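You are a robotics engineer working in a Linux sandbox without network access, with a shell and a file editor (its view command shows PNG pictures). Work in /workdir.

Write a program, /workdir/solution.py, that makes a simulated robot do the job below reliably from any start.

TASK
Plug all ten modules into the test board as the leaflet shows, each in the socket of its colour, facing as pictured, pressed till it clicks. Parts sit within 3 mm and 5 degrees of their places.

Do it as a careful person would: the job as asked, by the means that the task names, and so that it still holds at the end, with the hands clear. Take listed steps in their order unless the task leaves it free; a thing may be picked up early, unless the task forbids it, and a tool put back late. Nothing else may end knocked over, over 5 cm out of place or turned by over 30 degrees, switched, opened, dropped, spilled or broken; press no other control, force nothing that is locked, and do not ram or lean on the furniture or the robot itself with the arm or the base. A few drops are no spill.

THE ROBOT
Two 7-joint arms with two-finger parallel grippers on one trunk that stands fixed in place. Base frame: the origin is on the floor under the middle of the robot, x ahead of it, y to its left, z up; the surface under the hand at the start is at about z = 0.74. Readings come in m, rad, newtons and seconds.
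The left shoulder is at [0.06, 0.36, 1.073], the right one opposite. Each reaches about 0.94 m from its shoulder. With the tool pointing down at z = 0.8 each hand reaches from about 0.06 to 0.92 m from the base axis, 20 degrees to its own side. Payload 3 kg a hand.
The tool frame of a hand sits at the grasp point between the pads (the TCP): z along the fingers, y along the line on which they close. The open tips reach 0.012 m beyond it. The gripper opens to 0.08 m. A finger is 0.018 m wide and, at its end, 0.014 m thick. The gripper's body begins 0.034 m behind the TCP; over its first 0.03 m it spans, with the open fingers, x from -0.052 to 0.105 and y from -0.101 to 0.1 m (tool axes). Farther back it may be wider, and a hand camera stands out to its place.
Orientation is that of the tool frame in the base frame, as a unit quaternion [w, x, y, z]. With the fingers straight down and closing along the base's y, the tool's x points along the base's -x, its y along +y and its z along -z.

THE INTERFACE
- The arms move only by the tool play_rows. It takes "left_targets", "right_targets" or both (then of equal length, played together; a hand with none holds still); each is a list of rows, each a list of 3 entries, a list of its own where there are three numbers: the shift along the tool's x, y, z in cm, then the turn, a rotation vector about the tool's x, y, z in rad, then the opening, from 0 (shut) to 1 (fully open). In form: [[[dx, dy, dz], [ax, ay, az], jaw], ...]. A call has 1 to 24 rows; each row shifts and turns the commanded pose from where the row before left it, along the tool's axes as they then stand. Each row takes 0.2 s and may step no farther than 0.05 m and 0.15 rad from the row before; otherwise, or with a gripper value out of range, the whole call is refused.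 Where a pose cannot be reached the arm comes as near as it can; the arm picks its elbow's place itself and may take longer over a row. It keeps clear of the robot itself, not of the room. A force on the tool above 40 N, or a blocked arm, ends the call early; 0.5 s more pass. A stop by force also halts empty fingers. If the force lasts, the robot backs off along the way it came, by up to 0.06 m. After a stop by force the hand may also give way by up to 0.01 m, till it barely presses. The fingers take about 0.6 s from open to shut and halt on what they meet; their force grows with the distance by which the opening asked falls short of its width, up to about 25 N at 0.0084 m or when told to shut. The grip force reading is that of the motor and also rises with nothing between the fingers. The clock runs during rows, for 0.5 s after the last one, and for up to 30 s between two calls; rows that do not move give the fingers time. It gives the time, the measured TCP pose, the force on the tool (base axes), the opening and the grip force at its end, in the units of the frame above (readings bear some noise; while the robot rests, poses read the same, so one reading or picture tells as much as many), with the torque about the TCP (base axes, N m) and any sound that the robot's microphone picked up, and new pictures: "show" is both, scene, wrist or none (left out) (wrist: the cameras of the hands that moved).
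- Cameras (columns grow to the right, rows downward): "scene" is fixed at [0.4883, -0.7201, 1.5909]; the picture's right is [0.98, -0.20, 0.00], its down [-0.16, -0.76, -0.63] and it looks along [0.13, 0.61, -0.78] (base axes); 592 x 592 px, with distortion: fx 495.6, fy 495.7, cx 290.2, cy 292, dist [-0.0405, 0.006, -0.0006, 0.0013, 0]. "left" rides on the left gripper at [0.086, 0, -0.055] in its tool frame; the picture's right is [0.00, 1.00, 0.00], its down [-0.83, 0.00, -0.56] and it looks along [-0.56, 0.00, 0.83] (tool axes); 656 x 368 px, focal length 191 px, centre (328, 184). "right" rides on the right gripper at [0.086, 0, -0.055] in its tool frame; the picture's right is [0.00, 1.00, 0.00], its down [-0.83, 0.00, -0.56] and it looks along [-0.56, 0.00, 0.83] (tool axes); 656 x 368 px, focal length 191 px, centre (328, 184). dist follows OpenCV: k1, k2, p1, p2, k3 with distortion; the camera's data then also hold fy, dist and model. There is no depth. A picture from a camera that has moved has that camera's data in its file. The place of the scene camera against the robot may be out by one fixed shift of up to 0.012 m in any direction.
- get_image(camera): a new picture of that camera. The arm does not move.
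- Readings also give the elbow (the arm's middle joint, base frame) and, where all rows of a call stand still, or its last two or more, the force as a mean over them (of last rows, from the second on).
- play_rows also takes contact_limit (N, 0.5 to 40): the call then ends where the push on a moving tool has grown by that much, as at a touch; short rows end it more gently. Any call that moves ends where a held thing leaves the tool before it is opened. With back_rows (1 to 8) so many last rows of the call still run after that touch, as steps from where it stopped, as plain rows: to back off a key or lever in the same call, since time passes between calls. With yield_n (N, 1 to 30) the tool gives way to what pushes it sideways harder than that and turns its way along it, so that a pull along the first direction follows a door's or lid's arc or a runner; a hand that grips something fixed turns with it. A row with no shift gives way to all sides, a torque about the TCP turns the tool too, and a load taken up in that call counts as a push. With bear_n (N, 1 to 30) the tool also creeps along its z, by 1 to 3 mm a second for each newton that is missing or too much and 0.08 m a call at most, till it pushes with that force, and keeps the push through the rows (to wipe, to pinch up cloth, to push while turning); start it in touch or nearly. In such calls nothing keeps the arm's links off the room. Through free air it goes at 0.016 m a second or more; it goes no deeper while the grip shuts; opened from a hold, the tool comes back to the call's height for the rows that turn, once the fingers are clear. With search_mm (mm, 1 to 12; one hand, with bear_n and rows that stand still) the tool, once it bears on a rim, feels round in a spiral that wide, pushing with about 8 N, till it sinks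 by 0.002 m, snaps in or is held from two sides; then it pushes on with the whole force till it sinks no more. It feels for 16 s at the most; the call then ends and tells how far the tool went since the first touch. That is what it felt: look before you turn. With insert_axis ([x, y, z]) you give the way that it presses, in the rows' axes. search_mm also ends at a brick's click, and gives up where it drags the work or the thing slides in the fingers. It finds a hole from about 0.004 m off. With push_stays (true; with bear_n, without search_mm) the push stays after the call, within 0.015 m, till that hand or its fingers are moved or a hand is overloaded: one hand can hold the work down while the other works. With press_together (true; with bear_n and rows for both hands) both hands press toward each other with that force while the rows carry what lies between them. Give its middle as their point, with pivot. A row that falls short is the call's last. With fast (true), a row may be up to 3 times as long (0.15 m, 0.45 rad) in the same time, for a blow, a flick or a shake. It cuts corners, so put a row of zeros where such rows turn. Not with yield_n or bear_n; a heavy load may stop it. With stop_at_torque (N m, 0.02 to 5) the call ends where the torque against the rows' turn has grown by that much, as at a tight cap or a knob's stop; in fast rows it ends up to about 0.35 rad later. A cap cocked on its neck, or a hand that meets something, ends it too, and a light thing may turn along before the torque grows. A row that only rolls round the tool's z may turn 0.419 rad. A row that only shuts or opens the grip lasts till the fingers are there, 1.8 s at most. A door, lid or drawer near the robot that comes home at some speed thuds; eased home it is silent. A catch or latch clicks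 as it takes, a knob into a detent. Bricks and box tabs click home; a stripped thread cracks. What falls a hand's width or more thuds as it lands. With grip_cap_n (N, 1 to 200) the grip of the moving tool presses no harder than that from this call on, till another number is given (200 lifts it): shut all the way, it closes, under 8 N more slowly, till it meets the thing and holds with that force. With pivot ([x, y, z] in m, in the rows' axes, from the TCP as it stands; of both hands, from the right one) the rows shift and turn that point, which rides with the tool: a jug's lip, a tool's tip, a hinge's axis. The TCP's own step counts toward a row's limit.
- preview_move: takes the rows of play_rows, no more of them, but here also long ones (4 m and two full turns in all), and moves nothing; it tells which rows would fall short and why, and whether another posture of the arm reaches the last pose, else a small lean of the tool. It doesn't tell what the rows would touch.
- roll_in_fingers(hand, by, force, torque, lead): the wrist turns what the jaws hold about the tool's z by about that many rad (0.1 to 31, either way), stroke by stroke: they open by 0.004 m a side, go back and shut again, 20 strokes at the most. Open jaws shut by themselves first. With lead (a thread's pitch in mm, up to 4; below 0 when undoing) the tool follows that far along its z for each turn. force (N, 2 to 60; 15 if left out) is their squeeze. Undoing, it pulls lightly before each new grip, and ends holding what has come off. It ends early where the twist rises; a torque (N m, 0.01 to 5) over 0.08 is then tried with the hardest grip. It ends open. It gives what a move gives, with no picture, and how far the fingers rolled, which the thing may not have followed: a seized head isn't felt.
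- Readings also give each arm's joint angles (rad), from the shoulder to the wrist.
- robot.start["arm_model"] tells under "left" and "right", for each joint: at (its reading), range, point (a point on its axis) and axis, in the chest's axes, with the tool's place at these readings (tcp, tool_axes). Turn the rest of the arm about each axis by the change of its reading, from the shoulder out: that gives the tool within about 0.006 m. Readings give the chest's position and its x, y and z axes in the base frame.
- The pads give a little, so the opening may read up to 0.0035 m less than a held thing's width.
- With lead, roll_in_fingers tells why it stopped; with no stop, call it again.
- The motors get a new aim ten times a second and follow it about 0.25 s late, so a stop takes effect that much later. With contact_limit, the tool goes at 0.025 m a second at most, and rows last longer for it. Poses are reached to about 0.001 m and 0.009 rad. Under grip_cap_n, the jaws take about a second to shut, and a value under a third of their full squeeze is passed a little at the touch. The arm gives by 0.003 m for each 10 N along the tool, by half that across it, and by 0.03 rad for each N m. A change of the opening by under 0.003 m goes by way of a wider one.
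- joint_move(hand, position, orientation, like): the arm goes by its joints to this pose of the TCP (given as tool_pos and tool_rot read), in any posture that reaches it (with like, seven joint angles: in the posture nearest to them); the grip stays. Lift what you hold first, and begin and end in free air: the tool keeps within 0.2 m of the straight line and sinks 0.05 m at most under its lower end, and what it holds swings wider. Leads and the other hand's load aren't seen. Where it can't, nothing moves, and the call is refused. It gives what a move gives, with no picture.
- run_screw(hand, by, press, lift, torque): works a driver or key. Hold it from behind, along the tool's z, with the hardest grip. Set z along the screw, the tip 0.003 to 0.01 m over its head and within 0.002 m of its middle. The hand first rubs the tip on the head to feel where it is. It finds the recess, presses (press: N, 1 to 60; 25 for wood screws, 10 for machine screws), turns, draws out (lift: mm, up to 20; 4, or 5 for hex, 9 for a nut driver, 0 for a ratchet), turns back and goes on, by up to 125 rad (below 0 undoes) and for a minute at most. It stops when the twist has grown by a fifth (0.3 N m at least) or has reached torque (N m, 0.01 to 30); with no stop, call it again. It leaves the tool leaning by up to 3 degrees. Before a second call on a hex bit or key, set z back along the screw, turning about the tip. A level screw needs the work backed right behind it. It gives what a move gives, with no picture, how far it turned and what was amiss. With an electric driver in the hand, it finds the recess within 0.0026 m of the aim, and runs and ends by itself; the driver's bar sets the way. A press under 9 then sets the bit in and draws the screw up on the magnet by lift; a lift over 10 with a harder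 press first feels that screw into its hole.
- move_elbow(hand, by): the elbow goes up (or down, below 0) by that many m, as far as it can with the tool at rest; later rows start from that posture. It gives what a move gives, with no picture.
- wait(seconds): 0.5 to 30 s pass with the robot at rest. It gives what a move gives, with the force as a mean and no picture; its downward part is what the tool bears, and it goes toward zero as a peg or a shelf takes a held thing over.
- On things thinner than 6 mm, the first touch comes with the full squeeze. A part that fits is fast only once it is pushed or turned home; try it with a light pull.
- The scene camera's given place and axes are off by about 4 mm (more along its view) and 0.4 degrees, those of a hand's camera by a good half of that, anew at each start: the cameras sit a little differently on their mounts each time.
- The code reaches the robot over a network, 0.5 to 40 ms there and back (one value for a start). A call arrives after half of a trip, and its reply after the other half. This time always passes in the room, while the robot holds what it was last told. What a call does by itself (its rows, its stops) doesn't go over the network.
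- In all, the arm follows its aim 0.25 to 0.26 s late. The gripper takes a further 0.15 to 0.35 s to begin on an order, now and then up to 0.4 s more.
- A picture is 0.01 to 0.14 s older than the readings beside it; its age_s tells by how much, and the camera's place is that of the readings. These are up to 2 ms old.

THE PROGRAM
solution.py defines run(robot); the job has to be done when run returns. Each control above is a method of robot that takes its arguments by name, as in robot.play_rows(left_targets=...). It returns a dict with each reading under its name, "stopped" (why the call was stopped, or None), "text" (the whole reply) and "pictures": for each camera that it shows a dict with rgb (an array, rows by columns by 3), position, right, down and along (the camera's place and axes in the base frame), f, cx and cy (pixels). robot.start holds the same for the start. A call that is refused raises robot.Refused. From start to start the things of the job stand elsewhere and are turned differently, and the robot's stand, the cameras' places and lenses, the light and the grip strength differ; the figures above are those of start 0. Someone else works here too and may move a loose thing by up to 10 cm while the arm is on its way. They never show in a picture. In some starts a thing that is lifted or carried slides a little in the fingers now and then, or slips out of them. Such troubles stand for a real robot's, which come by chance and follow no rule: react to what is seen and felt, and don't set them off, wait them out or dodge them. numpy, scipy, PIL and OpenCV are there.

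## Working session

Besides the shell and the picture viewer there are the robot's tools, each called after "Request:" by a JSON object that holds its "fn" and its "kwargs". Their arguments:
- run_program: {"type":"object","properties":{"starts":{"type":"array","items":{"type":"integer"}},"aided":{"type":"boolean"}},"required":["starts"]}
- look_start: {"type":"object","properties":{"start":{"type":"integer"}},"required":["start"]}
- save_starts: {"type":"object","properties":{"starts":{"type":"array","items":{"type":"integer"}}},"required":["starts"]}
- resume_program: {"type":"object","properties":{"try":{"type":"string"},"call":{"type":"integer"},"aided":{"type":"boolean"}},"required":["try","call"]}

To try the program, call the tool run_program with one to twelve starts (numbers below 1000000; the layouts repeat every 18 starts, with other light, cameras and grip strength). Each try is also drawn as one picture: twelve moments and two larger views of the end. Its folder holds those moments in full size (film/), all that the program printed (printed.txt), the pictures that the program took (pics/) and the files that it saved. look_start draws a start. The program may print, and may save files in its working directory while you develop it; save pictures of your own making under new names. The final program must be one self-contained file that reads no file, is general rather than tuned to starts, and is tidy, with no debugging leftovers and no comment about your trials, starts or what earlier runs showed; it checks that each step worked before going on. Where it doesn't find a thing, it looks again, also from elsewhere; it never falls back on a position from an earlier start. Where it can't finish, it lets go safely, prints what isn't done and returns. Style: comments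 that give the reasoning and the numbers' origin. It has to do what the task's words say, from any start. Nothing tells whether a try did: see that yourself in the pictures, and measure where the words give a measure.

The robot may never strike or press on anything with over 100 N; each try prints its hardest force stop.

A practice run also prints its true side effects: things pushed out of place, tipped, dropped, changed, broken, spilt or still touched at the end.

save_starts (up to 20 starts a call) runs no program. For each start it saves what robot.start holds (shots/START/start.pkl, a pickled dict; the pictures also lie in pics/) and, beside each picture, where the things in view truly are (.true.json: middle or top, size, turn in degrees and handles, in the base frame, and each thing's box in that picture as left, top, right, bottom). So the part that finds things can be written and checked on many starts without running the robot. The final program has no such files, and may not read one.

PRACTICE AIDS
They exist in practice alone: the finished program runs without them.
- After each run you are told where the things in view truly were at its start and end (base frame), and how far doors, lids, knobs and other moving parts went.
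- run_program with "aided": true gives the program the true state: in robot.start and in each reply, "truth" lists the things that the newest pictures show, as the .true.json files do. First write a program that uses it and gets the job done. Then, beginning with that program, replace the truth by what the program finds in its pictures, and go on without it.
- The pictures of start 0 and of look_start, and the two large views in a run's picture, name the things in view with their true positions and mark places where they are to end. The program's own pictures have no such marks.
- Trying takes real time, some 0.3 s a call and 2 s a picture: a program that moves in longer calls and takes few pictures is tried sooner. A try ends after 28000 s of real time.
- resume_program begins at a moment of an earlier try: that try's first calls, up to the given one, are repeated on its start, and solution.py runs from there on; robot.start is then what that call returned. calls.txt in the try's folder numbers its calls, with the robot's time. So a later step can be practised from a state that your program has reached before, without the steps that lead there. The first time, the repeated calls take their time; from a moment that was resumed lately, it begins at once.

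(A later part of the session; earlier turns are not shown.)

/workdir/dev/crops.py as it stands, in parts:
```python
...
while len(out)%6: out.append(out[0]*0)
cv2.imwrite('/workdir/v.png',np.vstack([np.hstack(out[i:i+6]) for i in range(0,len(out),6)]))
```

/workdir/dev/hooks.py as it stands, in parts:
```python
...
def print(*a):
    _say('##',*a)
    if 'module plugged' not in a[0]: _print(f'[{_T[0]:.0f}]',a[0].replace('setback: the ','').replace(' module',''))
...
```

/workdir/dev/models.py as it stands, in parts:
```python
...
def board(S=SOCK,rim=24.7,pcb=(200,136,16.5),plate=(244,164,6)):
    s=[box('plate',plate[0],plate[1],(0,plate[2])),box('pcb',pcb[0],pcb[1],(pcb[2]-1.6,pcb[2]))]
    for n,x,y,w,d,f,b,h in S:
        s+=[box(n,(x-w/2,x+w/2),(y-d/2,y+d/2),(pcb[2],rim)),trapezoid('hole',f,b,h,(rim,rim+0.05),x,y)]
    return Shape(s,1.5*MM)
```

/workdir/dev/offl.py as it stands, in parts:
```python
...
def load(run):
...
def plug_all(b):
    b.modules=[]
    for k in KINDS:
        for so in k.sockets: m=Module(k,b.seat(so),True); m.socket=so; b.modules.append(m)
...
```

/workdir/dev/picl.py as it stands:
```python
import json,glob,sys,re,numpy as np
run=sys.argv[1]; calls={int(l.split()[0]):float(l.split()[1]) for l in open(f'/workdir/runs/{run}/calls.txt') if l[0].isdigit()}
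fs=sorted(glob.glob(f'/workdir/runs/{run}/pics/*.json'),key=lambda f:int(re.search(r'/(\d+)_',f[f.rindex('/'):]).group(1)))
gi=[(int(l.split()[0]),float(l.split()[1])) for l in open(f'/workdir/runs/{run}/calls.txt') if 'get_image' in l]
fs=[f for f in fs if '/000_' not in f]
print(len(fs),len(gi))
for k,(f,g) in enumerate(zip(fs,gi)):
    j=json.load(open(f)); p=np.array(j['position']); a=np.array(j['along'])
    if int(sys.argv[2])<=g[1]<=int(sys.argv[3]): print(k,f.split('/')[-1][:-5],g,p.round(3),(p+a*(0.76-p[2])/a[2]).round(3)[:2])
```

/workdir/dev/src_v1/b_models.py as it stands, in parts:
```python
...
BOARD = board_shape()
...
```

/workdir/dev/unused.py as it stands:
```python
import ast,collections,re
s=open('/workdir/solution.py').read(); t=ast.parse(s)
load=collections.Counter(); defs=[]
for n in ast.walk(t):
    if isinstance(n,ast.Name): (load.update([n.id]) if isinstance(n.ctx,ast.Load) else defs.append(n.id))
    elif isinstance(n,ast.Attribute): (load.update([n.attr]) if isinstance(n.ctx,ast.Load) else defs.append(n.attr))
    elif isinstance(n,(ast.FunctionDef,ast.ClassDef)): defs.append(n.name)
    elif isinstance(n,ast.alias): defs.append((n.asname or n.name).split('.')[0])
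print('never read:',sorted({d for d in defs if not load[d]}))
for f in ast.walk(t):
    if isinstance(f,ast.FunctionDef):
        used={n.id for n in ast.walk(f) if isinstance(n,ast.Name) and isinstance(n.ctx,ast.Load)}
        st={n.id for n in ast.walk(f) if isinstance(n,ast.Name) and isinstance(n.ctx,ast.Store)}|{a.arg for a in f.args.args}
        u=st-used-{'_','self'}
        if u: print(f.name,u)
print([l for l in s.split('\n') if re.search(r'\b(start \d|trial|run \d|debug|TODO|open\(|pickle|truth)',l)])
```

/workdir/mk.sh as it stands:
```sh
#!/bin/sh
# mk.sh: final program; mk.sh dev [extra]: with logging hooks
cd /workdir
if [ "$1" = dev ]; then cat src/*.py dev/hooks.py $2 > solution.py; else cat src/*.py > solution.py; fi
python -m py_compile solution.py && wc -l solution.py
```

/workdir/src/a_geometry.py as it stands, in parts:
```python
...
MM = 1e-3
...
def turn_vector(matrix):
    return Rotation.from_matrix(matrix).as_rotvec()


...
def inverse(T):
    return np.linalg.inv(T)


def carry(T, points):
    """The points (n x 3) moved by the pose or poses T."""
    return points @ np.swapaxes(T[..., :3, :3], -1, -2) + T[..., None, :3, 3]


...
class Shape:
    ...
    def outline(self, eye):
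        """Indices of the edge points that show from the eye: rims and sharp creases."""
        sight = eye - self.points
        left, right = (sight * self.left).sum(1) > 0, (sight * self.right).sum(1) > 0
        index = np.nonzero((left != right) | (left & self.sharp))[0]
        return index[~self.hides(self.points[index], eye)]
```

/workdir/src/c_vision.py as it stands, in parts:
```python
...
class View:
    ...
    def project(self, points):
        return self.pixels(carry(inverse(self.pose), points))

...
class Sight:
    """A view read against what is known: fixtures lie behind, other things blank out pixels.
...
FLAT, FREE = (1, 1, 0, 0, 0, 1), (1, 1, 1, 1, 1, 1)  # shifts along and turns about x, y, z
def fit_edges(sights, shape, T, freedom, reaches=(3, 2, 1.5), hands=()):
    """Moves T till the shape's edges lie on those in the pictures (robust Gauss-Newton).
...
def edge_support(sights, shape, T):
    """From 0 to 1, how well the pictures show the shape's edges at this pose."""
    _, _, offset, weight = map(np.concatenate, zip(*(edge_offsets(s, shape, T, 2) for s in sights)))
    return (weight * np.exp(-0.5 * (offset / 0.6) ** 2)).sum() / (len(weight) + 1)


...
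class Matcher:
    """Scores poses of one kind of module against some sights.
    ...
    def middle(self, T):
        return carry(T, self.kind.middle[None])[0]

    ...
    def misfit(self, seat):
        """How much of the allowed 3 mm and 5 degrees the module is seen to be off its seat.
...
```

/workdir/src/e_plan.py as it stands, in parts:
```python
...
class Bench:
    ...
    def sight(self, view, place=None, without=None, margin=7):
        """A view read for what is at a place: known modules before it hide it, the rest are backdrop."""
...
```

Request:
{"fn": "run_program", "kwargs": {"starts": [197,202,215,218], "aided": true}}

```text
start 197: the program ran to its end; ended at 1070 s after 575 calls; force stops 0; side effects: none; picture: runs/030_start197/film.png
truly, at the start (base frame, m): blue speed module middle [0.584, 0.488, 0.758], turned -19.0 degrees; blue speed module middle [0.773, 0.089, 0.758], turned -139.0 degrees; blue speed module middle [0.715, 0.408, 0.764], turned 136.0 degrees; blue speed module middle [0.554, 0.232, 0.758], turned 150.0 degrees; teal flight module middle [0.66, -0.173, 0.76], turned -64.0 degrees; beige satellite module middle [0.648, -0.385, 0.751], turned -54.0 degrees; white radio module middle [0.603, -0.051, 0.764], turned 0.0 degrees; purple video module middle [0.875, -0.245, 0.752], turned 123.0 degrees; black filter module middle [0.751, -0.177, 0.764], turned 50.0 degrees; yellow power plug middle [0.439, -0.045, 0.758], turned 135.0 degrees; speed module holder middle [0.693, 0.322, 0.748], turned -89.0 degrees; module holder middle [0.628, -0.193, 0.748], turned -88.0 degrees
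truly, at the end (base frame, m): blue speed module middle [0.703, -0.02, 0.775], turned -90.0 degrees; blue speed module middle [0.703, 0.02, 0.775], turned -90.0 degrees; blue speed module middle [0.703, 0.1, 0.775], turned -90.0 degrees; blue speed module middle [0.703, 0.14, 0.775], turned -90.0 degrees; teal flight module middle [0.66, -0.173, 0.76], turned -64.0 degrees; beige satellite module middle [0.648, -0.385, 0.751], turned -54.0 degrees; white radio module middle [0.603, -0.051, 0.764], turned 0.0 degrees; purple video module middle [0.875, -0.245, 0.752], turned 123.0 degrees; black filter module middle [0.703, 0.06, 0.775], turned -89.0 degrees; yellow power plug middle [0.439, -0.045, 0.758], turned 135.0 degrees; speed module holder middle [0.693, 0.322, 0.748], turned -89.0 degrees; module holder middle [0.628, -0.193, 0.748], turned -88.0 degrees
[514] blue cannot be lowered onto its socket
[796] blue cannot be lowered onto its socket
[991] DEV twist 5.3 pitch 20
[1035] SQ TRUE d[-1.1, -0.3, -0.7] yaw-6 tilt0/0 -> TRUE d[-0.1, -0.3, -0.7] yaw-1 tilt0/2 w 0.0133 F [ 3.6 -0.5  0. ]
[1060] not finished (dev end); not plugged: teal, beige, purple, white, yellow
end t=1070 calls 575 pics 120 real 823 cpu 179 rss 461

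start 202: the program ran to its end; ended at 844 s after 455 calls; force stops 0; side effects: none; picture: runs/030_start202/film.png
truly, at the start (base frame, m): blue speed module middle [0.758, 0.38, 0.764], turned 139.0 degrees; blue speed module middle [0.788, 0.264, 0.764], turned -169.0 degrees; blue speed module middle [0.565, 0.089, 0.758], turned -141.0 degrees; blue speed module middle [0.626, -0.009, 0.758], turned -153.0 degrees; teal flight module middle [0.696, -0.415, 0.757], turned -89.0 degrees; beige satellite module middle [0.612, -0.083, 0.751], turned -38.0 degrees; white radio module middle [0.585, -0.286, 0.758], turned -120.0 degrees; purple video module middle [0.842, -0.145, 0.752], turned 33.0 degrees; black filter module middle [0.562, -0.088, 0.758], turned -152.0 degrees; yellow power plug middle [0.857, -0.296, 0.764], turned 111.0 degrees; module holder middle [0.757, -0.301, 0.748], turned -81.0 degrees; speed module holder middle [0.751, 0.318, 0.748], turned -74.0 degrees
truly, at the end (base frame, m): blue speed module middle [0.803, -0.03, 0.775], turned -90.0 degrees; blue speed module middle [0.803, 0.05, 0.775], turned -90.0 degrees; blue speed module middle [0.803, -0.07, 0.775], turned -90.0 degrees; blue speed module middle [0.803, 0.09, 0.775], turned -90.0 degrees; teal flight module middle [0.696, -0.415, 0.757], turned -89.0 degrees; beige satellite module middle [0.612, -0.083, 0.751], turned -38.0 degrees; white radio module middle [0.585, -0.286, 0.758], turned -120.0 degrees; purple video module middle [0.842, -0.145, 0.752], turned 33.0 degrees; black filter module middle [0.803, 0.01, 0.775], turned -89.0 degrees; yellow power plug middle [0.857, -0.296, 0.764], turned 111.0 degrees; speed module holder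 middle [0.751, 0.318, 0.748], turned -74.0 degrees; module holder middle [0.757, -0.301, 0.748], turned -81.0 degrees
[761] DEV twist -5.4 pitch 15
[813] SQ TRUE d[-0.9, 0.6, -0.7] yaw5 tilt0/1 -> TRUE d[-0.9, 0.6, -0.7] yaw-1 tilt0/0 w 0.0133 F [-0.2 -0.1 -0.5]
[835] not finished (dev end); not plugged: teal, beige, purple, white, yellow
end t=844 calls 455 pics 91 real 636 cpu 130 rss 475

start 215: the program ran to its end; ended at 844 s after 455 calls; force stops 0; side effects: none; picture: runs/030_start215/film.png
truly, at the start (base frame, m): blue speed module middle [0.584, 0.488, 0.758], turned -19.0 degrees; blue speed module middle [0.773, 0.089, 0.758], turned -139.0 degrees; blue speed module middle [0.715, 0.408, 0.764], turned 136.0 degrees; blue speed module middle [0.554, 0.232, 0.758], turned 150.0 degrees; teal flight module middle [0.66, -0.173, 0.76], turned -64.0 degrees; beige satellite module middle [0.648, -0.385, 0.751], turned -54.0 degrees; white radio module middle [0.603, -0.051, 0.764], turned 0.0 degrees; purple video module middle [0.875, -0.245, 0.752], turned 123.0 degrees; black filter module middle [0.751, -0.177, 0.764], turned 50.0 degrees; yellow power plug middle [0.439, -0.045, 0.758], turned 135.0 degrees; module holder middle [0.628, -0.193, 0.748], turned -88.0 degrees; speed module holder middle [0.693, 0.322, 0.748], turned -89.0 degrees; leaflet middle [0.962, 0.045, 0.873], turned -93.0 degrees
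truly, at the end (base frame, m): blue speed module middle [0.703, -0.02, 0.775], turned -90.0 degrees; blue speed module middle [0.704, 0.14, 0.775], turned -90.0 degrees; blue speed module middle [0.703, 0.02, 0.775], turned -90.0 degrees; blue speed module middle [0.703, 0.1, 0.775], turned -90.0 degrees; teal flight module middle [0.66, -0.173, 0.76], turned -64.0 degrees; beige satellite module middle [0.648, -0.385, 0.751], turned -54.0 degrees; white radio module middle [0.603, -0.051, 0.764], turned 0.0 degrees; purple video module middle [0.875, -0.245, 0.752], turned 123.0 degrees; black filter module middle [0.702, 0.06, 0.775], turned -91.0 degrees; yellow power plug middle [0.439, -0.045, 0.758], turned 135.0 degrees; speed module holder middle [0.693, 0.322, 0.748], turned -89.0 degrees; module holder middle [0.628, -0.193, 0.748], turned -88.0 degrees
[755] DEV twist -7.5 pitch 20
[791] SQ TRUE d[-1.1, 0.6, -0.7] yaw7 tilt0/0 -> TRUE d[-0.1, 0.6, -0.7] yaw1 tilt0/2 w 0.013 F [2.5 1.9 0.7]
[837] not finished (dev end); not plugged: teal, beige, purple, white, yellow
end t=844 calls 455 pics 99 real 624 cpu 131 rss 432

start 218: the program ran to its end; ended at 1192 s after 626 calls; force stops 0; side effects: none; picture: runs/030_start218/film.png
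truly, at the start (base frame, m): blue speed module middle [0.43, 0.14, 0.746], turned -7.0 degrees; blue speed module middle [0.522, 0.098, 0.758], turned 175.0 degrees; blue speed module middle [0.44, 0.32, 0.764], turned 91.0 degrees; blue speed module middle [0.82, -0.045, 0.758], turned -146.0 degrees; teal flight module middle [0.791, 0.033, 0.754], turned -174.0 degrees; beige satellite module middle [0.726, -0.286, 0.757], turned 52.0 degrees; white radio module middle [0.502, -0.036, 0.758], turned 87.0 degrees; purple video module middle [0.672, -0.106, 0.758], turned 69.0 degrees; black filter module middle [0.697, -0.205, 0.764], turned 45.0 degrees; yellow power plug middle [0.748, -0.415, 0.746], turned -7.0 degrees; speed module holder middle [0.518, 0.253, 0.748], turned -93.0 degrees; module holder middle [0.672, -0.292, 0.748], turned -95.0 degrees
truly, at the end (base frame, m): blue speed module middle [0.703, -0.03, 0.775], turned -90.0 degrees; blue speed module middle [0.703, 0.09, 0.775], turned -91.0 degrees; blue speed module middle [0.703, 0.05, 0.775], turned -90.0 degrees; blue speed module middle [0.703, -0.07, 0.775], turned -90.0 degrees; teal flight module middle [0.791, 0.033, 0.754], turned -174.0 degrees; beige satellite module middle [0.663, -0.282, 0.757], turned 43.0 degrees; white radio module middle [0.502, -0.036, 0.758], turned 87.0 degrees; purple video module middle [0.672, -0.106, 0.758], turned 69.0 degrees; black filter module middle [0.703, 0.01, 0.775], turned -91.0 degrees; yellow power plug middle [0.461, -0.12, 0.758], turned -105.0 degrees; module holder middle [0.672, -0.292, 0.748], turned -95.0 degrees; speed module holder middle [0.518, 0.253, 0.748], turned -93.0 degrees
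[1116] DEV twist 7.5 pitch 15
[1162] SQ TRUE d[0.1, 0.2, -0.7] yaw-6 tilt0/0 -> TRUE d[0.1, 0.2, -0.7] yaw1 tilt0/1 w 0.0134 F [ 1.2 -0.6 -0.2]
[1183] not finished (dev end); not plugged: teal, beige, purple, white, yellow
end t=1192 calls 626 pics 130 real 913 cpu 180 rss 450
```

```bash
cd /workdir && grep -E "PICK|lifted|inhand|##|seated|sits" runs/030_start197/log.txt | cut -c1-170; ./mk.sh && python dev/unused.py; cp solution.py dev/final_v2.py
```

```text
[ 408.7] PICK blue left cost 0.5 axis 1 w 12 pitch 0 lean 0 [0.0, 0.0, 26.0] open 28 socket (80, 42) goal [0.584, 0.4878, 0.766]
[ 428.4] lifted blue TRUE d[-0.3, -0.0, -0.2] yaw0 tilt0/0
[ 442.6] inhand blue TRUE d[0.6, -0.2, -0.5] yaw-0 tilt0/0
[ 469.2] ## blue module plugged
[ 469.2] seated blue TRUE d[-1.1, -0.3, -0.7] yaw-0 tilt0/0
[ 484.6] sits 0.44 blue 3 ([-0.4, 1.0, -0.2], [-0.6, 0.3, 0.0]) 0.58 TRUE d[-1.1, -0.3, -0.7] yaw-0 tilt0/0
[ 484.6] PICK blue left cost 0.6 axis 1 w 12 pitch 0 lean 0 [0.0, 0.0, 30.0] open 28 socket (-80, 42) goal [0.7727, 0.0883, 0.77]
[ 506.3] lifted blue TRUE d[0.0, -0.7, -0.0] yaw0 tilt0/0
[ 513.2] inhand blue TRUE d[0.1, -0.1, 11.3] yaw0 tilt0/1
[ 514.3] ## setback: the blue module cannot be lowered onto its socket
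[ 529.1] inhand blue TRUE d[-0.2, -0.9, 11.5] yaw0 tilt1/2
[ 609.5] PICK blue right cost 0.5 axis 1 w 12 pitch 0 lean 0 [0.0, 0.0, 26.0] open 28 socket (40, 42) goal [0.5001, 0.0192, 0.766]
[ 631.4] lifted blue TRUE d[-0.2, -0.5, -0.6] yaw1 tilt0/0
[ 641.1] inhand blue TRUE d[-0.3, 0.0, 0.4] yaw0 tilt0/1
[ 663.1] ## blue module plugged
[ 663.1] seated blue TRUE d[-1.1, -0.3, -0.7] yaw-0 tilt0/0
[ 681.4] sits 0.42 blue 3 ([0.1, 1.1, 0.0], [0.2, 0.0, 0.7]) 0.49 TRUE d[-1.1, -0.3, -0.7] yaw-0 tilt0/0
[ 692.1] PICK blue left cost 0.9 axis 0 w 30 pitch 5 lean 5 [0.0, 2.0, 30.0] open 46 socket (-80, 42) goal [0.552, 0.2293, 0.77]
[ 710.6] lifted blue TRUE d[-0.0, -1.3, -0.4] yaw-0 tilt0/0
[ 725.6] inhand blue TRUE d[0.7, -0.5, -0.0] yaw-0 tilt0/0
[ 749.9] ## blue module plugged
[ 749.9] seated blue TRUE d[-1.1, -0.3, -0.7] yaw-0 tilt0/0
[ 761.6] sits 0.37 blue 3 ([-0.1, 0.9, -0.1], [-0.4, 0.6, 0.2]) 0.55 TRUE d[-1.1, -0.3, -0.7] yaw-0 tilt0/0
[ 761.6] PICK blue left cost 1.8 axis 1 w 12 pitch 0 lean 0 [0.0, 0.0, 26.0] open 28 socket (-40, 42) goal [0.7142, 0.4079, 0.772]
[ 784.7] lifted blue TRUE d[-0.6, -0.3, 0.1] yaw-0 tilt0/0
[ 794.8] inhand blue TRUE d[-0.3, -1.2, 26.1] yaw0 tilt0/2
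[ 795.9] ## setback: the blue module cannot be lowered onto its socket
[ 805.6] inhand blue TRUE d[-0.1, -0.8, 25.6] yaw0 tilt0/1
[ 890.4] PICK blue left cost 0.5 axis 1 w 12 pitch 0 lean 0 [0.0, 0.0, 26.0] open 28 socket (-40, 42) goal [0.5003, 0.0195, 0.766]
[ 913.2] lifted blue TRUE d[-0.7, -1.1, 0.1] yaw0 tilt0/0
[ 920.8] inhand blue TRUE d[0.6, -1.3, -0.5] yaw-0 tilt0/0
[ 945.8] ## blue module plugged
[ 945.8] seated blue TRUE d[-1.1, -0.3, -0.7] yaw-0 tilt0/0
[ 962.4] sits 0.36 blue 3 ([-0.1, 0.5, -0.1], [-1.4, -0.0, 0.3]) 0.54 TRUE d[-1.1, -0.3, -0.7] yaw-0 tilt0/0
[ 972.5] PICK black right cost 3.7 axis 1 w 13 pitch 20 lean 20 [0.0, 0.0, 30.0] open 29 socket (0, 42) goal [0.7505, -0.1767, 0.776]
[ 991.0] lifted black TRUE d[-0.8, -0.5, -0.2] yaw-1 tilt0/1
[ 991.0] ## DEV twist 5.3 pitch 20
[1007.5] inhand black TRUE d[-0.3, 1.7, -0.1] yaw-6 tilt0/0
[1035.1] ## SQ TRUE d[-1.1, -0.3, -0.7] yaw-6 tilt0/0 -> TRUE d[-0.1, -0.3, -0.7] yaw-1 tilt0/2 w 0.0133 F [ 3.6 -0.5  0. ]
[1039.5] ## black module plugged
[1039.5] seated black TRUE d[-1.1, -0.3, -0.7] yaw-1 tilt0/2
[1059.5] sits 0.46 black 3 ([0.1, 0.8, 0.6], [1.5, -0.2, -0.2]) 0.52 TRUE d[-1.1, -0.3, -0.7] yaw-1 tilt0/2
[1059.5] ## not finished (dev end); not plugged: teal, beige, purple, white, yellow
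1878 solution.py
never read: ['_', '__init__', 'run']
[]
```

Request:
{"fn": "run_program", "kwargs": {"starts": [318,319,320,321,322,323], "aided": false}}

```text
start 318: the program ran to its end; ended at 1556 s after 807 calls; force stops 0; side effects: none; picture: runs/031_start318/film.png
truly, at the start (base frame, m): blue speed module middle [0.811, 0.014, 0.758], turned 133.0 degrees; blue speed module middle [0.451, -0.05, 0.758], turned 59.0 degrees; blue speed module middle [0.751, 0.193, 0.764], turned 145.0 degrees; blue speed module middle [0.607, 0.127, 0.758], turned 110.0 degrees; teal flight module middle [0.523, -0.211, 0.754], turned 124.0 degrees; beige satellite module middle [0.407, -0.212, 0.751], turned 89.0 degrees; white radio module middle [0.483, -0.427, 0.758], turned 141.0 degrees; purple video module middle [0.637, -0.172, 0.754], turned -108.0 degrees; black filter module middle [0.667, -0.296, 0.764], turned 141.0 degrees; yellow power plug middle [0.495, -0.298, 0.758], turned 123.0 degrees; speed module holder middle [0.679, 0.258, 0.748], turned -92.0 degrees; module holder middle [0.697, -0.311, 0.748], turned -86.0 degrees
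truly, at the end (base frame, m): blue speed module middle [0.703, 0.0, 0.775], turned -90.0 degrees; blue speed module middle [0.703, 0.04, 0.775], turned -89.0 degrees; blue speed module middle [0.703, -0.08, 0.775], turned -90.0 degrees; blue speed module middle [0.703, -0.12, 0.775], turned -90.0 degrees; teal flight module middle [0.638, -0.04, 0.771], turned -90.0 degrees; beige satellite module middle [0.657, 0.028, 0.768], turned -90.0 degrees; white radio module middle [0.614, 0.028, 0.775], turned -90.0 degrees; purple video module middle [0.657, -0.108, 0.769], turned -89.0 degrees; black filter module middle [0.703, -0.04, 0.775], turned -90.0 degrees; yellow power plug middle [0.614, -0.108, 0.774], turned -90.0 degrees; module holder middle [0.697, -0.311, 0.748], turned -86.0 degrees; speed module holder middle [0.679, 0.258, 0.748], turned -92.0 degrees; green stock bin middle [0.98, 0.54, 0.775], turned -86.0 degrees
setback: the blue module cannot be lowered onto its socket
blue module plugged
blue module plugged
blue module plugged
blue module plugged
black module plugged
setback: the teal module has left the fingers
teal module plugged
beige module plugged
purple module plugged
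white module plugged
yellow module plugged
all ten modules are plugged

start 319: the program ran to its end; ended at 1896 s after 993 calls; force stops 0; side effects: none; picture: runs/031_start319/film.png
truly, at the start (base frame, m): blue speed module middle [0.594, -0.079, 0.758], turned 57.0 degrees; blue speed module middle [0.858, -0.078, 0.758], turned -118.0 degrees; blue speed module middle [0.861, 0.086, 0.758], turned 111.0 degrees; blue speed module middle [0.479, 0.042, 0.758], turned 23.0 degrees; teal flight module middle [0.526, -0.176, 0.754], turned -86.0 degrees; beige satellite module middle [0.735, -0.358, 0.757], turned 58.0 degrees; white radio module middle [0.643, -0.256, 0.758], turned -139.0 degrees; purple video module middle [0.862, -0.291, 0.752], turned -95.0 degrees; black filter module middle [0.801, -0.097, 0.751], turned -89.0 degrees; yellow power plug middle [0.632, -0.083, 0.765], turned -173.0 degrees; speed module holder middle [0.69, 0.177, 0.748], turned -90.0 degrees; module holder middle [0.69, -0.401, 0.748], turned -101.0 degrees
truly, at the end (base frame, m): blue speed module middle [0.753, -0.13, 0.775], turned -90.0 degrees; blue speed module middle [0.753, -0.01, 0.775], turned -89.0 degrees; blue speed module middle [0.753, -0.05, 0.775], turned -90.0 degrees; blue speed module middle [0.753, -0.17, 0.775], turned -90.0 degrees; teal flight module middle [0.688, -0.09, 0.771], turned -90.0 degrees; beige satellite module middle [0.707, -0.022, 0.768], turned -90.0 degrees; white radio module middle [0.664, -0.022, 0.775], turned -90.0 degrees; purple video module middle [0.707, -0.158, 0.769], turned -90.0 degrees; black filter module middle [0.753, -0.09, 0.775], turned -89.0 degrees; yellow power plug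 middle [0.664, -0.158, 0.775], turned -90.0 degrees; module holder middle [0.69, -0.401, 0.748], turned -101.0 degrees; speed module holder middle [0.69, 0.177, 0.748], turned -90.0 degrees
blue module plugged
setback: the blue module has left the fingers
blue module plugged
blue module plugged
setback: the blue module did not go in
blue module plugged
black module plugged
teal module plugged
beige module plugged
purple module plugged
white module plugged
yellow module plugged
all ten modules are plugged

start 320: the program ran to its end; ended at 1453 s after 771 calls; force stops 0; side effects: none; picture: runs/031_start320/film.png
truly, at the start (base frame, m): blue speed module middle [0.831, 0.178, 0.758], turned 55.0 degrees; blue speed module middle [0.607, 0.396, 0.764], turned 159.0 degrees; blue speed module middle [0.872, 0.276, 0.758], turned -113.0 degrees; blue speed module middle [0.576, -0.06, 0.758], turned 135.0 degrees; teal flight module middle [0.791, -0.381, 0.754], turned -163.0 degrees; beige satellite module middle [0.81, -0.029, 0.751], turned 136.0 degrees; white radio module middle [0.853, -0.382, 0.758], turned 4.0 degrees; purple video module middle [0.725, -0.434, 0.752], turned 102.0 degrees; black filter module middle [0.646, -0.231, 0.764], turned 30.0 degrees; yellow power plug middle [0.85, -0.105, 0.758], turned 112.0 degrees; speed module holder middle [0.645, 0.281, 0.748], turned -119.0 degrees; module holder middle [0.694, -0.243, 0.748], turned -83.0 degrees
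truly, at the end (base frame, m): blue speed module middle [0.753, 0.05, 0.775], turned -90.0 degrees; blue speed module middle [0.753, 0.09, 0.775], turned -90.0 degrees; blue speed module middle [0.753, -0.03, 0.775], turned -90.0 degrees; blue speed module middle [0.753, -0.07, 0.775], turned -89.0 degrees; teal flight module middle [0.688, 0.01, 0.771], turned -89.0 degrees; beige satellite module middle [0.707, 0.078, 0.768], turned -89.0 degrees; white radio module middle [0.664, 0.078, 0.775], turned -90.0 degrees; purple video module middle [0.707, -0.058, 0.769], turned -90.0 degrees; black filter module middle [0.753, 0.01, 0.775], turned -91.0 degrees; yellow power plug middle [0.664, -0.058, 0.775], turned -90.0 degrees; speed module holder middle [0.645, 0.281, 0.748], turned -119.0 degrees; module holder middle [0.694, -0.243, 0.748], turned -83.0 degrees
blue module plugged
blue module plugged
blue module plugged
blue module plugged
black module plugged
teal module plugged
beige module plugged
purple module plugged
white module plugged
yellow module plugged
all ten modules are plugged

start 321: the program ran to its end; ended at 1852 s after 957 calls; force stops 0; side effects: none; picture: runs/031_start321/film.png
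truly, at the start (base frame, m): blue speed module middle [0.796, 0.005, 0.758], turned -37.0 degrees; blue speed module middle [0.665, 0.067, 0.746], turned -163.0 degrees; blue speed module middle [0.614, 0.311, 0.758], turned 178.0 degrees; blue speed module middle [0.687, 0.178, 0.764], turned -171.0 degrees; teal flight module middle [0.566, -0.161, 0.757], turned -159.0 degrees; beige satellite module middle [0.773, -0.265, 0.751], turned -45.0 degrees; white radio module middle [0.89, -0.374, 0.758], turned 95.0 degrees; purple video module middle [0.716, -0.343, 0.758], turned -92.0 degrees; black filter module middle [0.679, -0.299, 0.766], turned 83.0 degrees; yellow power plug middle [0.585, -0.484, 0.758], turned -80.0 degrees; speed module holder middle [0.64, 0.177, 0.748], turned -90.0 degrees; module holder middle [0.598, -0.34, 0.748], turned -97.0 degrees; leaflet middle [0.971, 0.02, 0.873], turned -83.0 degrees
truly, at the end (base frame, m): blue speed module middle [0.703, -0.17, 0.775], turned -90.0 degrees; blue speed module middle [0.703, -0.05, 0.775], turned -89.0 degrees; blue speed module middle [0.703, -0.13, 0.775], turned -90.0 degrees; blue speed module middle [0.703, -0.01, 0.775], turned -91.0 degrees; teal flight module middle [0.638, -0.09, 0.771], turned -90.0 degrees; beige satellite module middle [0.657, -0.022, 0.768], turned -90.0 degrees; white radio module middle [0.614, -0.022, 0.775], turned -90.0 degrees; purple video module middle [0.657, -0.158, 0.769], turned -89.0 degrees; black filter module middle [0.703, -0.09, 0.775], turned -90.0 degrees; yellow power plug middle [0.614, -0.158, 0.775], turned -90.0 degrees; module holder middle [0.598, -0.34, 0.748], turned -97.0 degrees; speed module holder middle [0.64, 0.177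, 0.748], turned -90.0 degrees; green stock bin middle [0.98, 0.49, 0.775], turned -86.0 degrees
blue module plugged
blue module plugged
blue module plugged
blue module plugged
setback: the black module has left the fingers
setback: the black module cannot be lowered onto its socket
black module plugged
teal module plugged
beige module plugged
purple module plugged
white module plugged
yellow module plugged
all ten modules are plugged

start 322: the program ran to its end; ended at 1799 s after 919 calls; force stops 0; side effects: none; picture: runs/031_start322/film.png
truly, at the start (base frame, m): blue speed module middle [0.701, 0.308, 0.764], turned -92.0 degrees; blue speed module middle [0.433, 0.179, 0.758], turned 22.0 degrees; blue speed module middle [0.543, 0.265, 0.758], turned 95.0 degrees; blue speed module middle [0.54, 0.173, 0.758], turned 92.0 degrees; teal flight module middle [0.438, -0.134, 0.754], turned 121.0 degrees; beige satellite module middle [0.405, -0.23, 0.751], turned -51.0 degrees; white radio module middle [0.945, -0.271, 0.758], turned -13.0 degrees; purple video module middle [0.724, -0.134, 0.752], turned -168.0 degrees; black filter module middle [0.681, -0.352, 0.764], turned 66.0 degrees; yellow power plug middle [0.514, -0.049, 0.758], turned -12.0 degrees; module holder middle [0.674, -0.277, 0.748], turned -91.0 degrees; speed module holder middle [0.704, 0.256, 0.748], turned -77.0 degrees
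truly, at the end (base frame, m): blue speed module middle [0.703, 0.09, 0.775], turned -90.0 degrees; blue speed module middle [0.703, -0.07, 0.775], turned -90.0 degrees; blue speed module middle [0.703, -0.03, 0.775], turned -90.0 degrees; blue speed module middle [0.703, 0.049, 0.775], turned -90.0 degrees; teal flight module middle [0.638, 0.01, 0.771], turned -90.0 degrees; beige satellite module middle [0.657, 0.078, 0.768], turned -90.0 degrees; white radio module middle [0.614, 0.078, 0.775], turned -90.0 degrees; purple video module middle [0.657, -0.058, 0.769], turned -90.0 degrees; black filter module middle [0.703, 0.01, 0.775], turned -91.0 degrees; yellow power plug middle [0.614, -0.058, 0.775], turned -90.0 degrees; module holder middle [0.674, -0.277, 0.748], turned -91.0 degrees; speed module holder middle [0.704, 0.256, 0.748], turned -77.0 degrees
blue module plugged
blue module plugged
blue module plugged
blue module plugged
black module plugged
teal module plugged
beige module plugged
setback: the purple module has left the fingers
purple module plugged
white module plugged
yellow module plugged
all ten modules are plugged

start 323: the program ran to its end; ended at 5990 s after 3111 calls; force stops 0; side effects: none; picture: runs/031_start323/film.png
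truly, at the start (base frame, m): blue speed module middle [0.585, 0.488, 0.758], turned -19.0 degrees; blue speed module middle [0.773, 0.089, 0.758], turned -139.0 degrees; blue speed module middle [0.715, 0.408, 0.764], turned 136.0 degrees; blue speed module middle [0.554, 0.232, 0.758], turned 150.0 degrees; teal flight module middle [0.66, -0.173, 0.76], turned -64.0 degrees; beige satellite module middle [0.648, -0.385, 0.751], turned -54.0 degrees; white radio module middle [0.603, -0.051, 0.764], turned 0.0 degrees; purple video module middle [0.875, -0.245, 0.752], turned 123.0 degrees; black filter module middle [0.751, -0.177, 0.764], turned 49.0 degrees; yellow power plug middle [0.439, -0.045, 0.758], turned 135.0 degrees; module holder middle [0.628, -0.194, 0.748], turned -88.0 degrees; speed module holder middle [0.693, 0.322, 0.748], turned -89.0 degrees
truly, at the end (base frame, m): blue speed module middle [0.703, -0.02, 0.775], turned -90.0 degrees; blue speed module middle [0.703, 0.02, 0.775], turned -90.0 degrees; blue speed module middle [0.703, 0.14, 0.775], turned -90.0 degrees; blue speed module middle [0.703, 0.1, 0.775], turned -90.0 degrees; teal flight module middle [0.638, 0.06, 0.771], turned -90.0 degrees; beige satellite module middle [0.657, 0.128, 0.768], turned -90.0 degrees; white radio module middle [0.614, 0.128, 0.775], turned -89.0 degrees; purple video module middle [0.657, -0.008, 0.769], turned -90.0 degrees; black filter module middle [0.703, 0.06, 0.775], turned -89.0 degrees; yellow power plug middle [0.614, -0.009, 0.775], turned -90.0 degrees; speed module holder middle [0.693, 0.322, 0.748], turned -89.0 degrees; module holder middle [0.628, -0.194, 0.748], turned -88.0 degrees
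blue module plugged
setback: the blue module does not sit well in its socket
blue module plugged
setback: the blue module has left the fingers
blue module plugged
setback: the blue module does not sit well in its socket
blue module plugged
setback: the blue module does not sit well in its socket
blue module plugged
blue module plugged
setback: the blue module does not sit well in its socket
setback: the blue module is not where it was
blue module plugged
setback: the blue module does not sit well in its socket
blue module plugged
setback: the blue module does not sit well in its socket
setback: the blue module is not where it was
blue module plugged
blue module plugged
black module plugged
setback: the black module does not sit well in its socket
setback: the black module is not where it was
black module plugged
setback: the black module does not sit well in its socket
black module plugged
teal module plugged
setback: the teal module does not sit well in its socket
setback: the teal module is not where it was
teal module plugged
setback: the teal module does not sit well in its socket
teal module plugged
beige module plugged
setback: the beige module does not sit well in its socket
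setback: the beige module has left the fingers
beige module plugged
setback: the beige module does not sit well in its socket
beige module plugged
purple module plugged
white module plugged
setback: the white module does not sit well in its socket
white module plugged
setback: the white module does not sit well in its socket
setback: the white module has left the fingers
setback: the white module is not where it was
white module plugged
setback: the yellow module is not where it was
yellow module plugged
not finished (askew: blue, blue, black, teal, beige); not plugged: none
```

```bash
cd /workdir; cmp solution.py dev/final_v2.py && echo same; python dev/picl.py 031_start323 0 1100 | sed -n '1,24p;55,110p'
```

```text
same
528 528
0 006_left (5, 6.6) [0.419 0.403 0.969] [0.561 0.403]
1 009_left (8, 10.2) [0.421 0.13  0.968] [0.562 0.13 ]
2 013_left (11, 13.7) [0.711 0.131 0.971] [0.855 0.13 ]
3 016_left (14, 17.3) [0.712 0.401 0.97 ] [0.855 0.401]
4 021_left (18, 26.0) [0.868 0.398 0.97 ] [0.726 0.399]
5 025_left (21, 29.6) [0.87  0.132 0.969] [0.727 0.131]
6 028_left (24, 33.4) [0.602 0.269 0.968] [0.462 0.267]
7 038_right (32, 48.0) [ 0.418 -0.401  0.972] [ 0.562 -0.402]
8 042_right (35, 51.5) [ 0.42  -0.13   0.968] [ 0.562 -0.13 ]
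9 045_right (38, 55.1) [ 0.707 -0.128  0.968] [ 0.849 -0.128]
10 049_right (41, 58.7) [ 0.71  -0.4    0.972] [ 0.854 -0.4  ]
11 054_right (45, 67.4) [ 0.87  -0.402  0.969] [ 0.728 -0.401]
12 058_right (48, 70.9) [ 0.866 -0.13   0.966] [ 0.725 -0.13 ]
13 061_right (51, 74.7) [ 0.601 -0.27   0.972] [ 0.457 -0.271]
14 065_right (54, 84.9) [0.745 0.109 0.88 ] [0.667 0.087]
15 069_right (57, 89.7) [ 0.66  -0.044  0.883] [0.638 0.036]
16 074_right (61, 96.8) [0.569 0.109 0.882] [0.641 0.067]
17 078_right (64, 100.2) [ 0.55  -0.007  0.857] [ 0.685 -0.007]
18 084_left (69, 109.4) [0.573 0.11  0.883] [0.646 0.069]
19 089_left (73, 115.9) [0.76  0.058 0.879] [0.69  0.016]
20 092_left (76, 119.2) [ 0.659 -0.046  0.882] [ 0.579 -0.024]
21 096_left (79, 123.2) [0.724 0.166 0.857] [0.613 0.091]
22 100_left (82, 140.3) [0.581 0.587 0.879] [0.561 0.51 ]
53 221_right (188, 391.5) [ 0.696 -0.296  0.876] [ 0.621 -0.276]
54 233_left (199, 428.2) [0.505 0.516 0.854] [0.565 0.495]
55 269_left (232, 481.6) [0.703 0.072 0.889] [ 0.703 -0.016]
56 272_left (235, 487.0) [ 0.622 -0.068  0.888] [ 0.707 -0.046]
57 276_left (239, 496.4) [ 0.785 -0.068  0.891] [ 0.696 -0.068]
58 279_left (242, 500.3) [0.8   0.035 0.868] [ 0.673 -0.023]
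59 284_left (246, 507.3) [0.604 0.034 0.87 ] [ 0.688 -0.088]
60 287_left (249, 512.7) [ 0.645 -0.12   0.869] [ 0.778 -0.071]
61 291_left (253, 519.2) [0.703 0.09  0.868] [ 0.753 -0.039]
62 296_left (258, 527.8) [0.655 0.059 0.891] [ 0.678 -0.028]
63 300_left (261, 533.2) [ 0.782 -0.068  0.889] [ 0.694 -0.068]
64 304_left (265, 542.7) [ 0.604 -0.079  0.869] [ 0.731 -0.049]
65 307_left (268, 554.4) [ 0.614 -0.067  0.877] [ 0.692 -0.046]
66 311_left (272, 560.9) [0.75  0.071 0.877] [ 0.729 -0.006]
67 315_left (275, 565.9) [ 0.786 -0.068  0.878] [ 0.709 -0.047]
68 318_left (278, 576.8) [0.805 0.035 0.876] [0.725 0.034]
69 321_left (281, 581.8) [0.654 0.123 0.878] [0.654 0.043]
70 325_left (285, 588.3) [ 0.654 -0.051  0.878] [ 0.724 -0.01 ]
71 332_left (291, 606.4) [0.702 0.068 0.869] [ 0.703 -0.006]
72 361_left (319, 651.7) [0.499 0.114 0.877] [0.499 0.034]
73 365_left (323, 658.4) [ 0.452 -0.064  0.876] [ 0.52  -0.025]
74 370_left (327, 668.0) [0.596 0.018 0.878] [ 0.519 -0.002]
75 377_left (334, 683.3) [0.502 0.105 0.853] [0.501 0.041]
76 405_left (361, 727.9) [0.701 0.072 0.89 ] [ 0.724 -0.013]
77 408_left (364, 733.4) [ 0.622 -0.068  0.889] [ 0.698 -0.024]
78 413_left (368, 743.3) [ 0.782 -0.068  0.889] [ 0.695 -0.069]
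79 416_left (371, 746.6) [0.801 0.036 0.868] [0.675 0.005]
80 420_left (375, 755.4) [0.604 0.033 0.869] [ 0.726 -0.052]
81 423_left (378, 759.9) [ 0.645 -0.12   0.87 ] [ 0.779 -0.069]
82 427_left (382, 770.6) [ 0.782 -0.07   0.889] [ 0.696 -0.07 ]
83 436_left (390, 784.8) [0.839 0.144 0.859] [0.789 0.102]
84 449_left (403, 802.6) [0.813 0.186 0.878] [0.772 0.116]
85 453_left (407, 809.1) [0.664 0.099 0.878] [0.744 0.099]
86 457_left (411, 817.3) [0.812 0.013 0.878] [ 0.736 -0.008]
87 461_left (414, 830.5) [0.775 0.266 0.877] [0.719 0.209]
88 464_left (417, 834.0) [0.774 0.093 0.877] [0.695 0.093]
89 468_left (421, 841.3) [0.625 0.18  0.878] [0.681 0.123]
90 471_left (424, 851.1) [0.618 0.205 0.878] [0.675 0.148]
91 474_left (427, 855.9) [0.804 0.154 0.876] [0.748 0.1  ]
92 478_left (431, 864.9) [0.656 0.069 0.878] [0.712 0.125]
93 485_left (437, 886.5) [0.837 0.149 0.858] [0.789 0.105]
94 510_left (461, 935.1) [0.655 0.22  0.894] [0.655 0.129]
95 513_left (464, 939.9) [0.783 0.091 0.888] [0.696 0.089]
96 517_left (468, 948.6) [0.622 0.09  0.89 ] [0.711 0.091]
97 521_left (472, 956.2) [0.761 0.237 0.869] [0.703 0.109]
98 524_left (475, 961.6) [0.758 0.038 0.869] [0.631 0.069]
99 527_left (478, 965.2) [0.802 0.196 0.868] [0.68  0.111]
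100 532_left (482, 971.7) [0.604 0.194 0.868] [0.67  0.084]
101 537_left (487, 979.3) [0.656 0.219 0.889] [0.701 0.142]
102 540_left (490, 984.7) [0.794 0.137 0.89 ] [0.71  0.114]
103 544_left (494, 994.6) [0.657 0.057 0.89 ] [0.719 0.119]
104 547_left (497, 1002.6) [0.649 0.09  0.89 ] [0.725 0.134]
105 551_left (501, 1010.4) [0.749 0.206 0.878] [0.709 0.136]
106 554_left (504, 1014.8) [0.798 0.061 0.846] [0.678 0.061]
107 558_left (507, 1024.6) [0.775 0.283 0.878] [0.705 0.242]
108 561_left (510, 1029.4) [0.604 0.282 0.878] [0.644 0.212]
```

View /workdir/runs/031_start323/film.png

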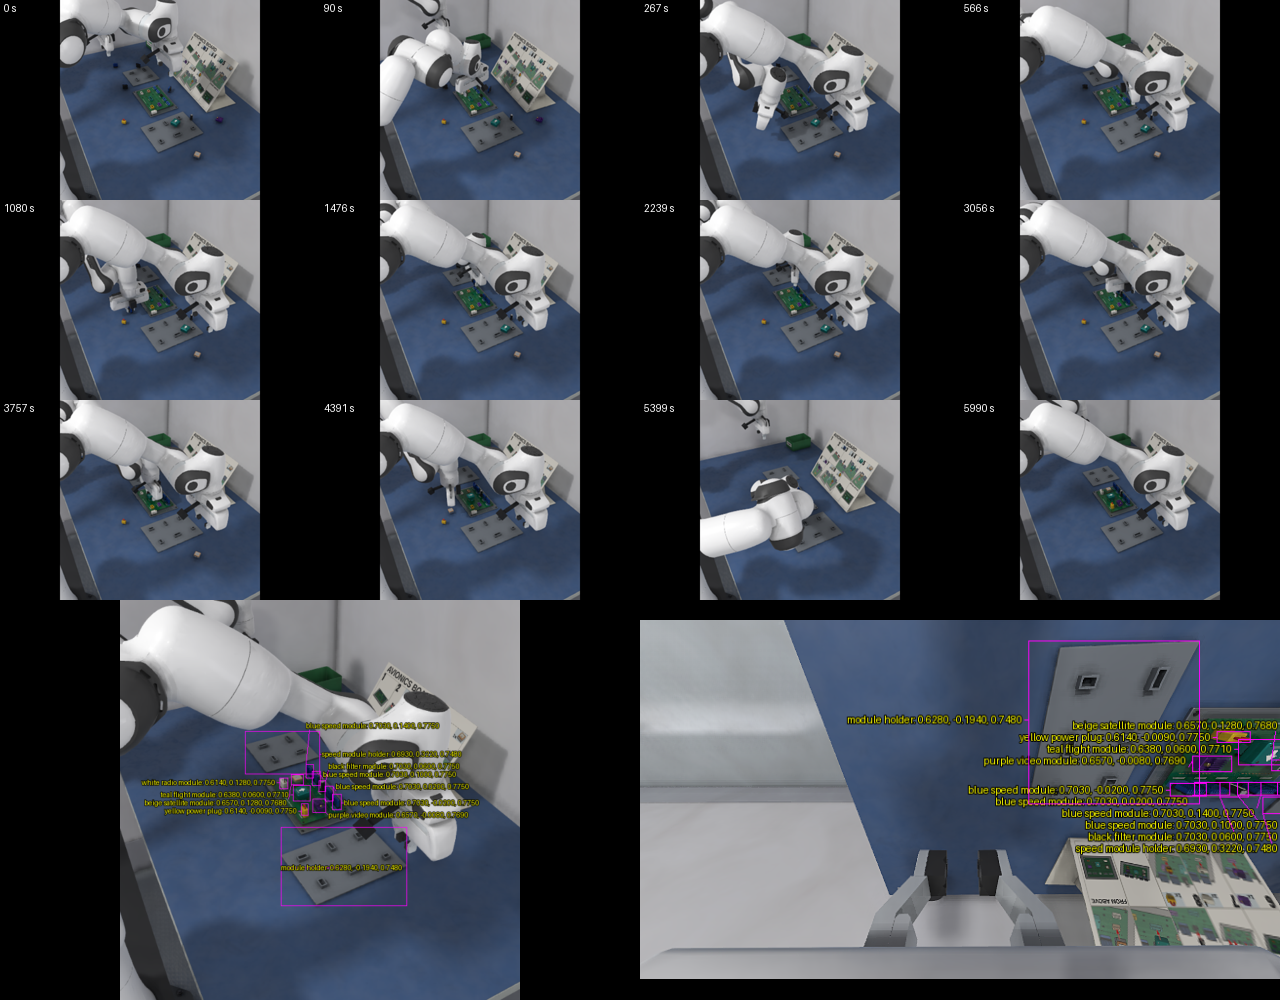

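```bash
cd /workdir && cat > dev/t323.py <<'E'
from offl import *
b,V=load('031_start323'); ids=sorted(V); L=[V[i] for i in ids]
H={v.hand.side:v.hand for v in L}
print('board',b.board[:3,3].round(4),np.degrees(turn_vector(b.board[:3,:3])).round(2))
for s,h in H.items(): print(s,'mount',(h.mount[:3,3]/MM).round(2),np.degrees(turn_vector(h.mount[:3,:3])).round(2),'offset',(h.offset/MM).round(2),h.balance.round(2))
print('support',[ (v.hand.side[0],round(edge_support([Sight(v)],BOARD,b.board),2)) for v in L[:22]])
plug_all(b); m=b.modules[3]; b.modules=[m]
for g in ([269,272,276],[269,272,276,279,284,287,291]):
    S=[b.sight(V[i],m.middle,m,3) for i in g]; M=Matcher(m.kind,S); seen=fit_edges(S,m.kind.shape,m.pose,FREE,(4,3,2,1.5))
    print(g,M.misfit(m.pose),((M.middle(seen)-m.middle)/MM).round(1),np.degrees(turn_vector((inverse(m.pose)@seen)[:3,:3])).round(1),edge_support(S,m.kind.shape,seen))
out=[]
for i in (84,89,92,96,65,69,269,272,276):
    v=V[i]; c=v.project(b.board[None,:3,3]+20*MM*Z)[0]; im=cv2.resize(cv2.getRectSubPix(v.rgb[...,::-1].copy(),(280,200),tuple(map(float,c))),None,fx=2,fy=2,interpolation=cv2.INTER_CUBIC)
    ix=BOARD.outline((inverse(b.board)@v.pose)[:3,3])
    for p in (v.project(carry(b.board,BOARD.points[ix]))-c+[140,100])*2-0.5: cv2.circle(im,(int(round(p[0])),int(round(p[1]))),0,(0,0,255),-1)
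    cv2.putText(im,f'{i} {v.hand.side}',(3,15),0,.5,(0,255,255)); out.append(im)
cv2.imwrite('/workdir/v.png',np.vstack([np.hstack(out[i:i+3]) for i in range(0,9,3)]))
E
cd dev && python t323.py
```

```text
board [0.6601 0.0584 0.74  ] [ -0.    -0.   -90.11]
left mount [1.12 5.4  3.33] [ 0.49 -0.06 -0.06] offset [-0.53  1.17 -0.76] [1.14 1.07 1.02]
right mount [-1.55  1.25 -2.43] [0.27 0.1  0.21] offset [ 0.53 -1.17  0.43] [1.02 1.03 1.  ]
support [('l', np.float64(0.52)), ('l', np.float64(0.51)), ('l', np.float64(0.44)), ('l', np.float64(0.26)), ('l', np.float64(0.57)), ('l', np.float64(0.6)), ('l', np.float64(0.3)), ('r', np.float64(0.55)), ('r', np.float64(0.54)), ('r', np.float64(0.48)), ('r', np.float64(0.42)), ('r', np.float64(0.59)), ('r', np.float64(0.64)), ('r', np.float64(0.58)), ('r', np.float64(0.71)), ('r', np.float64(0.63)), ('r', np.float64(0.64)), ('r', np.float64(0.57)), ('l', np.float64(0.28)), ('l', np.float64(0.31)), ('l', np.float64(0.31)), ('l', np.float64(0.35))]
[269, 272, 276] 1.27087199542976 [0.4 0.5 0.6] [ 2.1  1.3 -0.4] 0.35327704373694174
[269, 272, 276, 279, 284, 287, 291] 0.9342960621981918 [-0.4  0.7  0.7] [-1.5  0.5 -0.6] 0.3507227852535515
```

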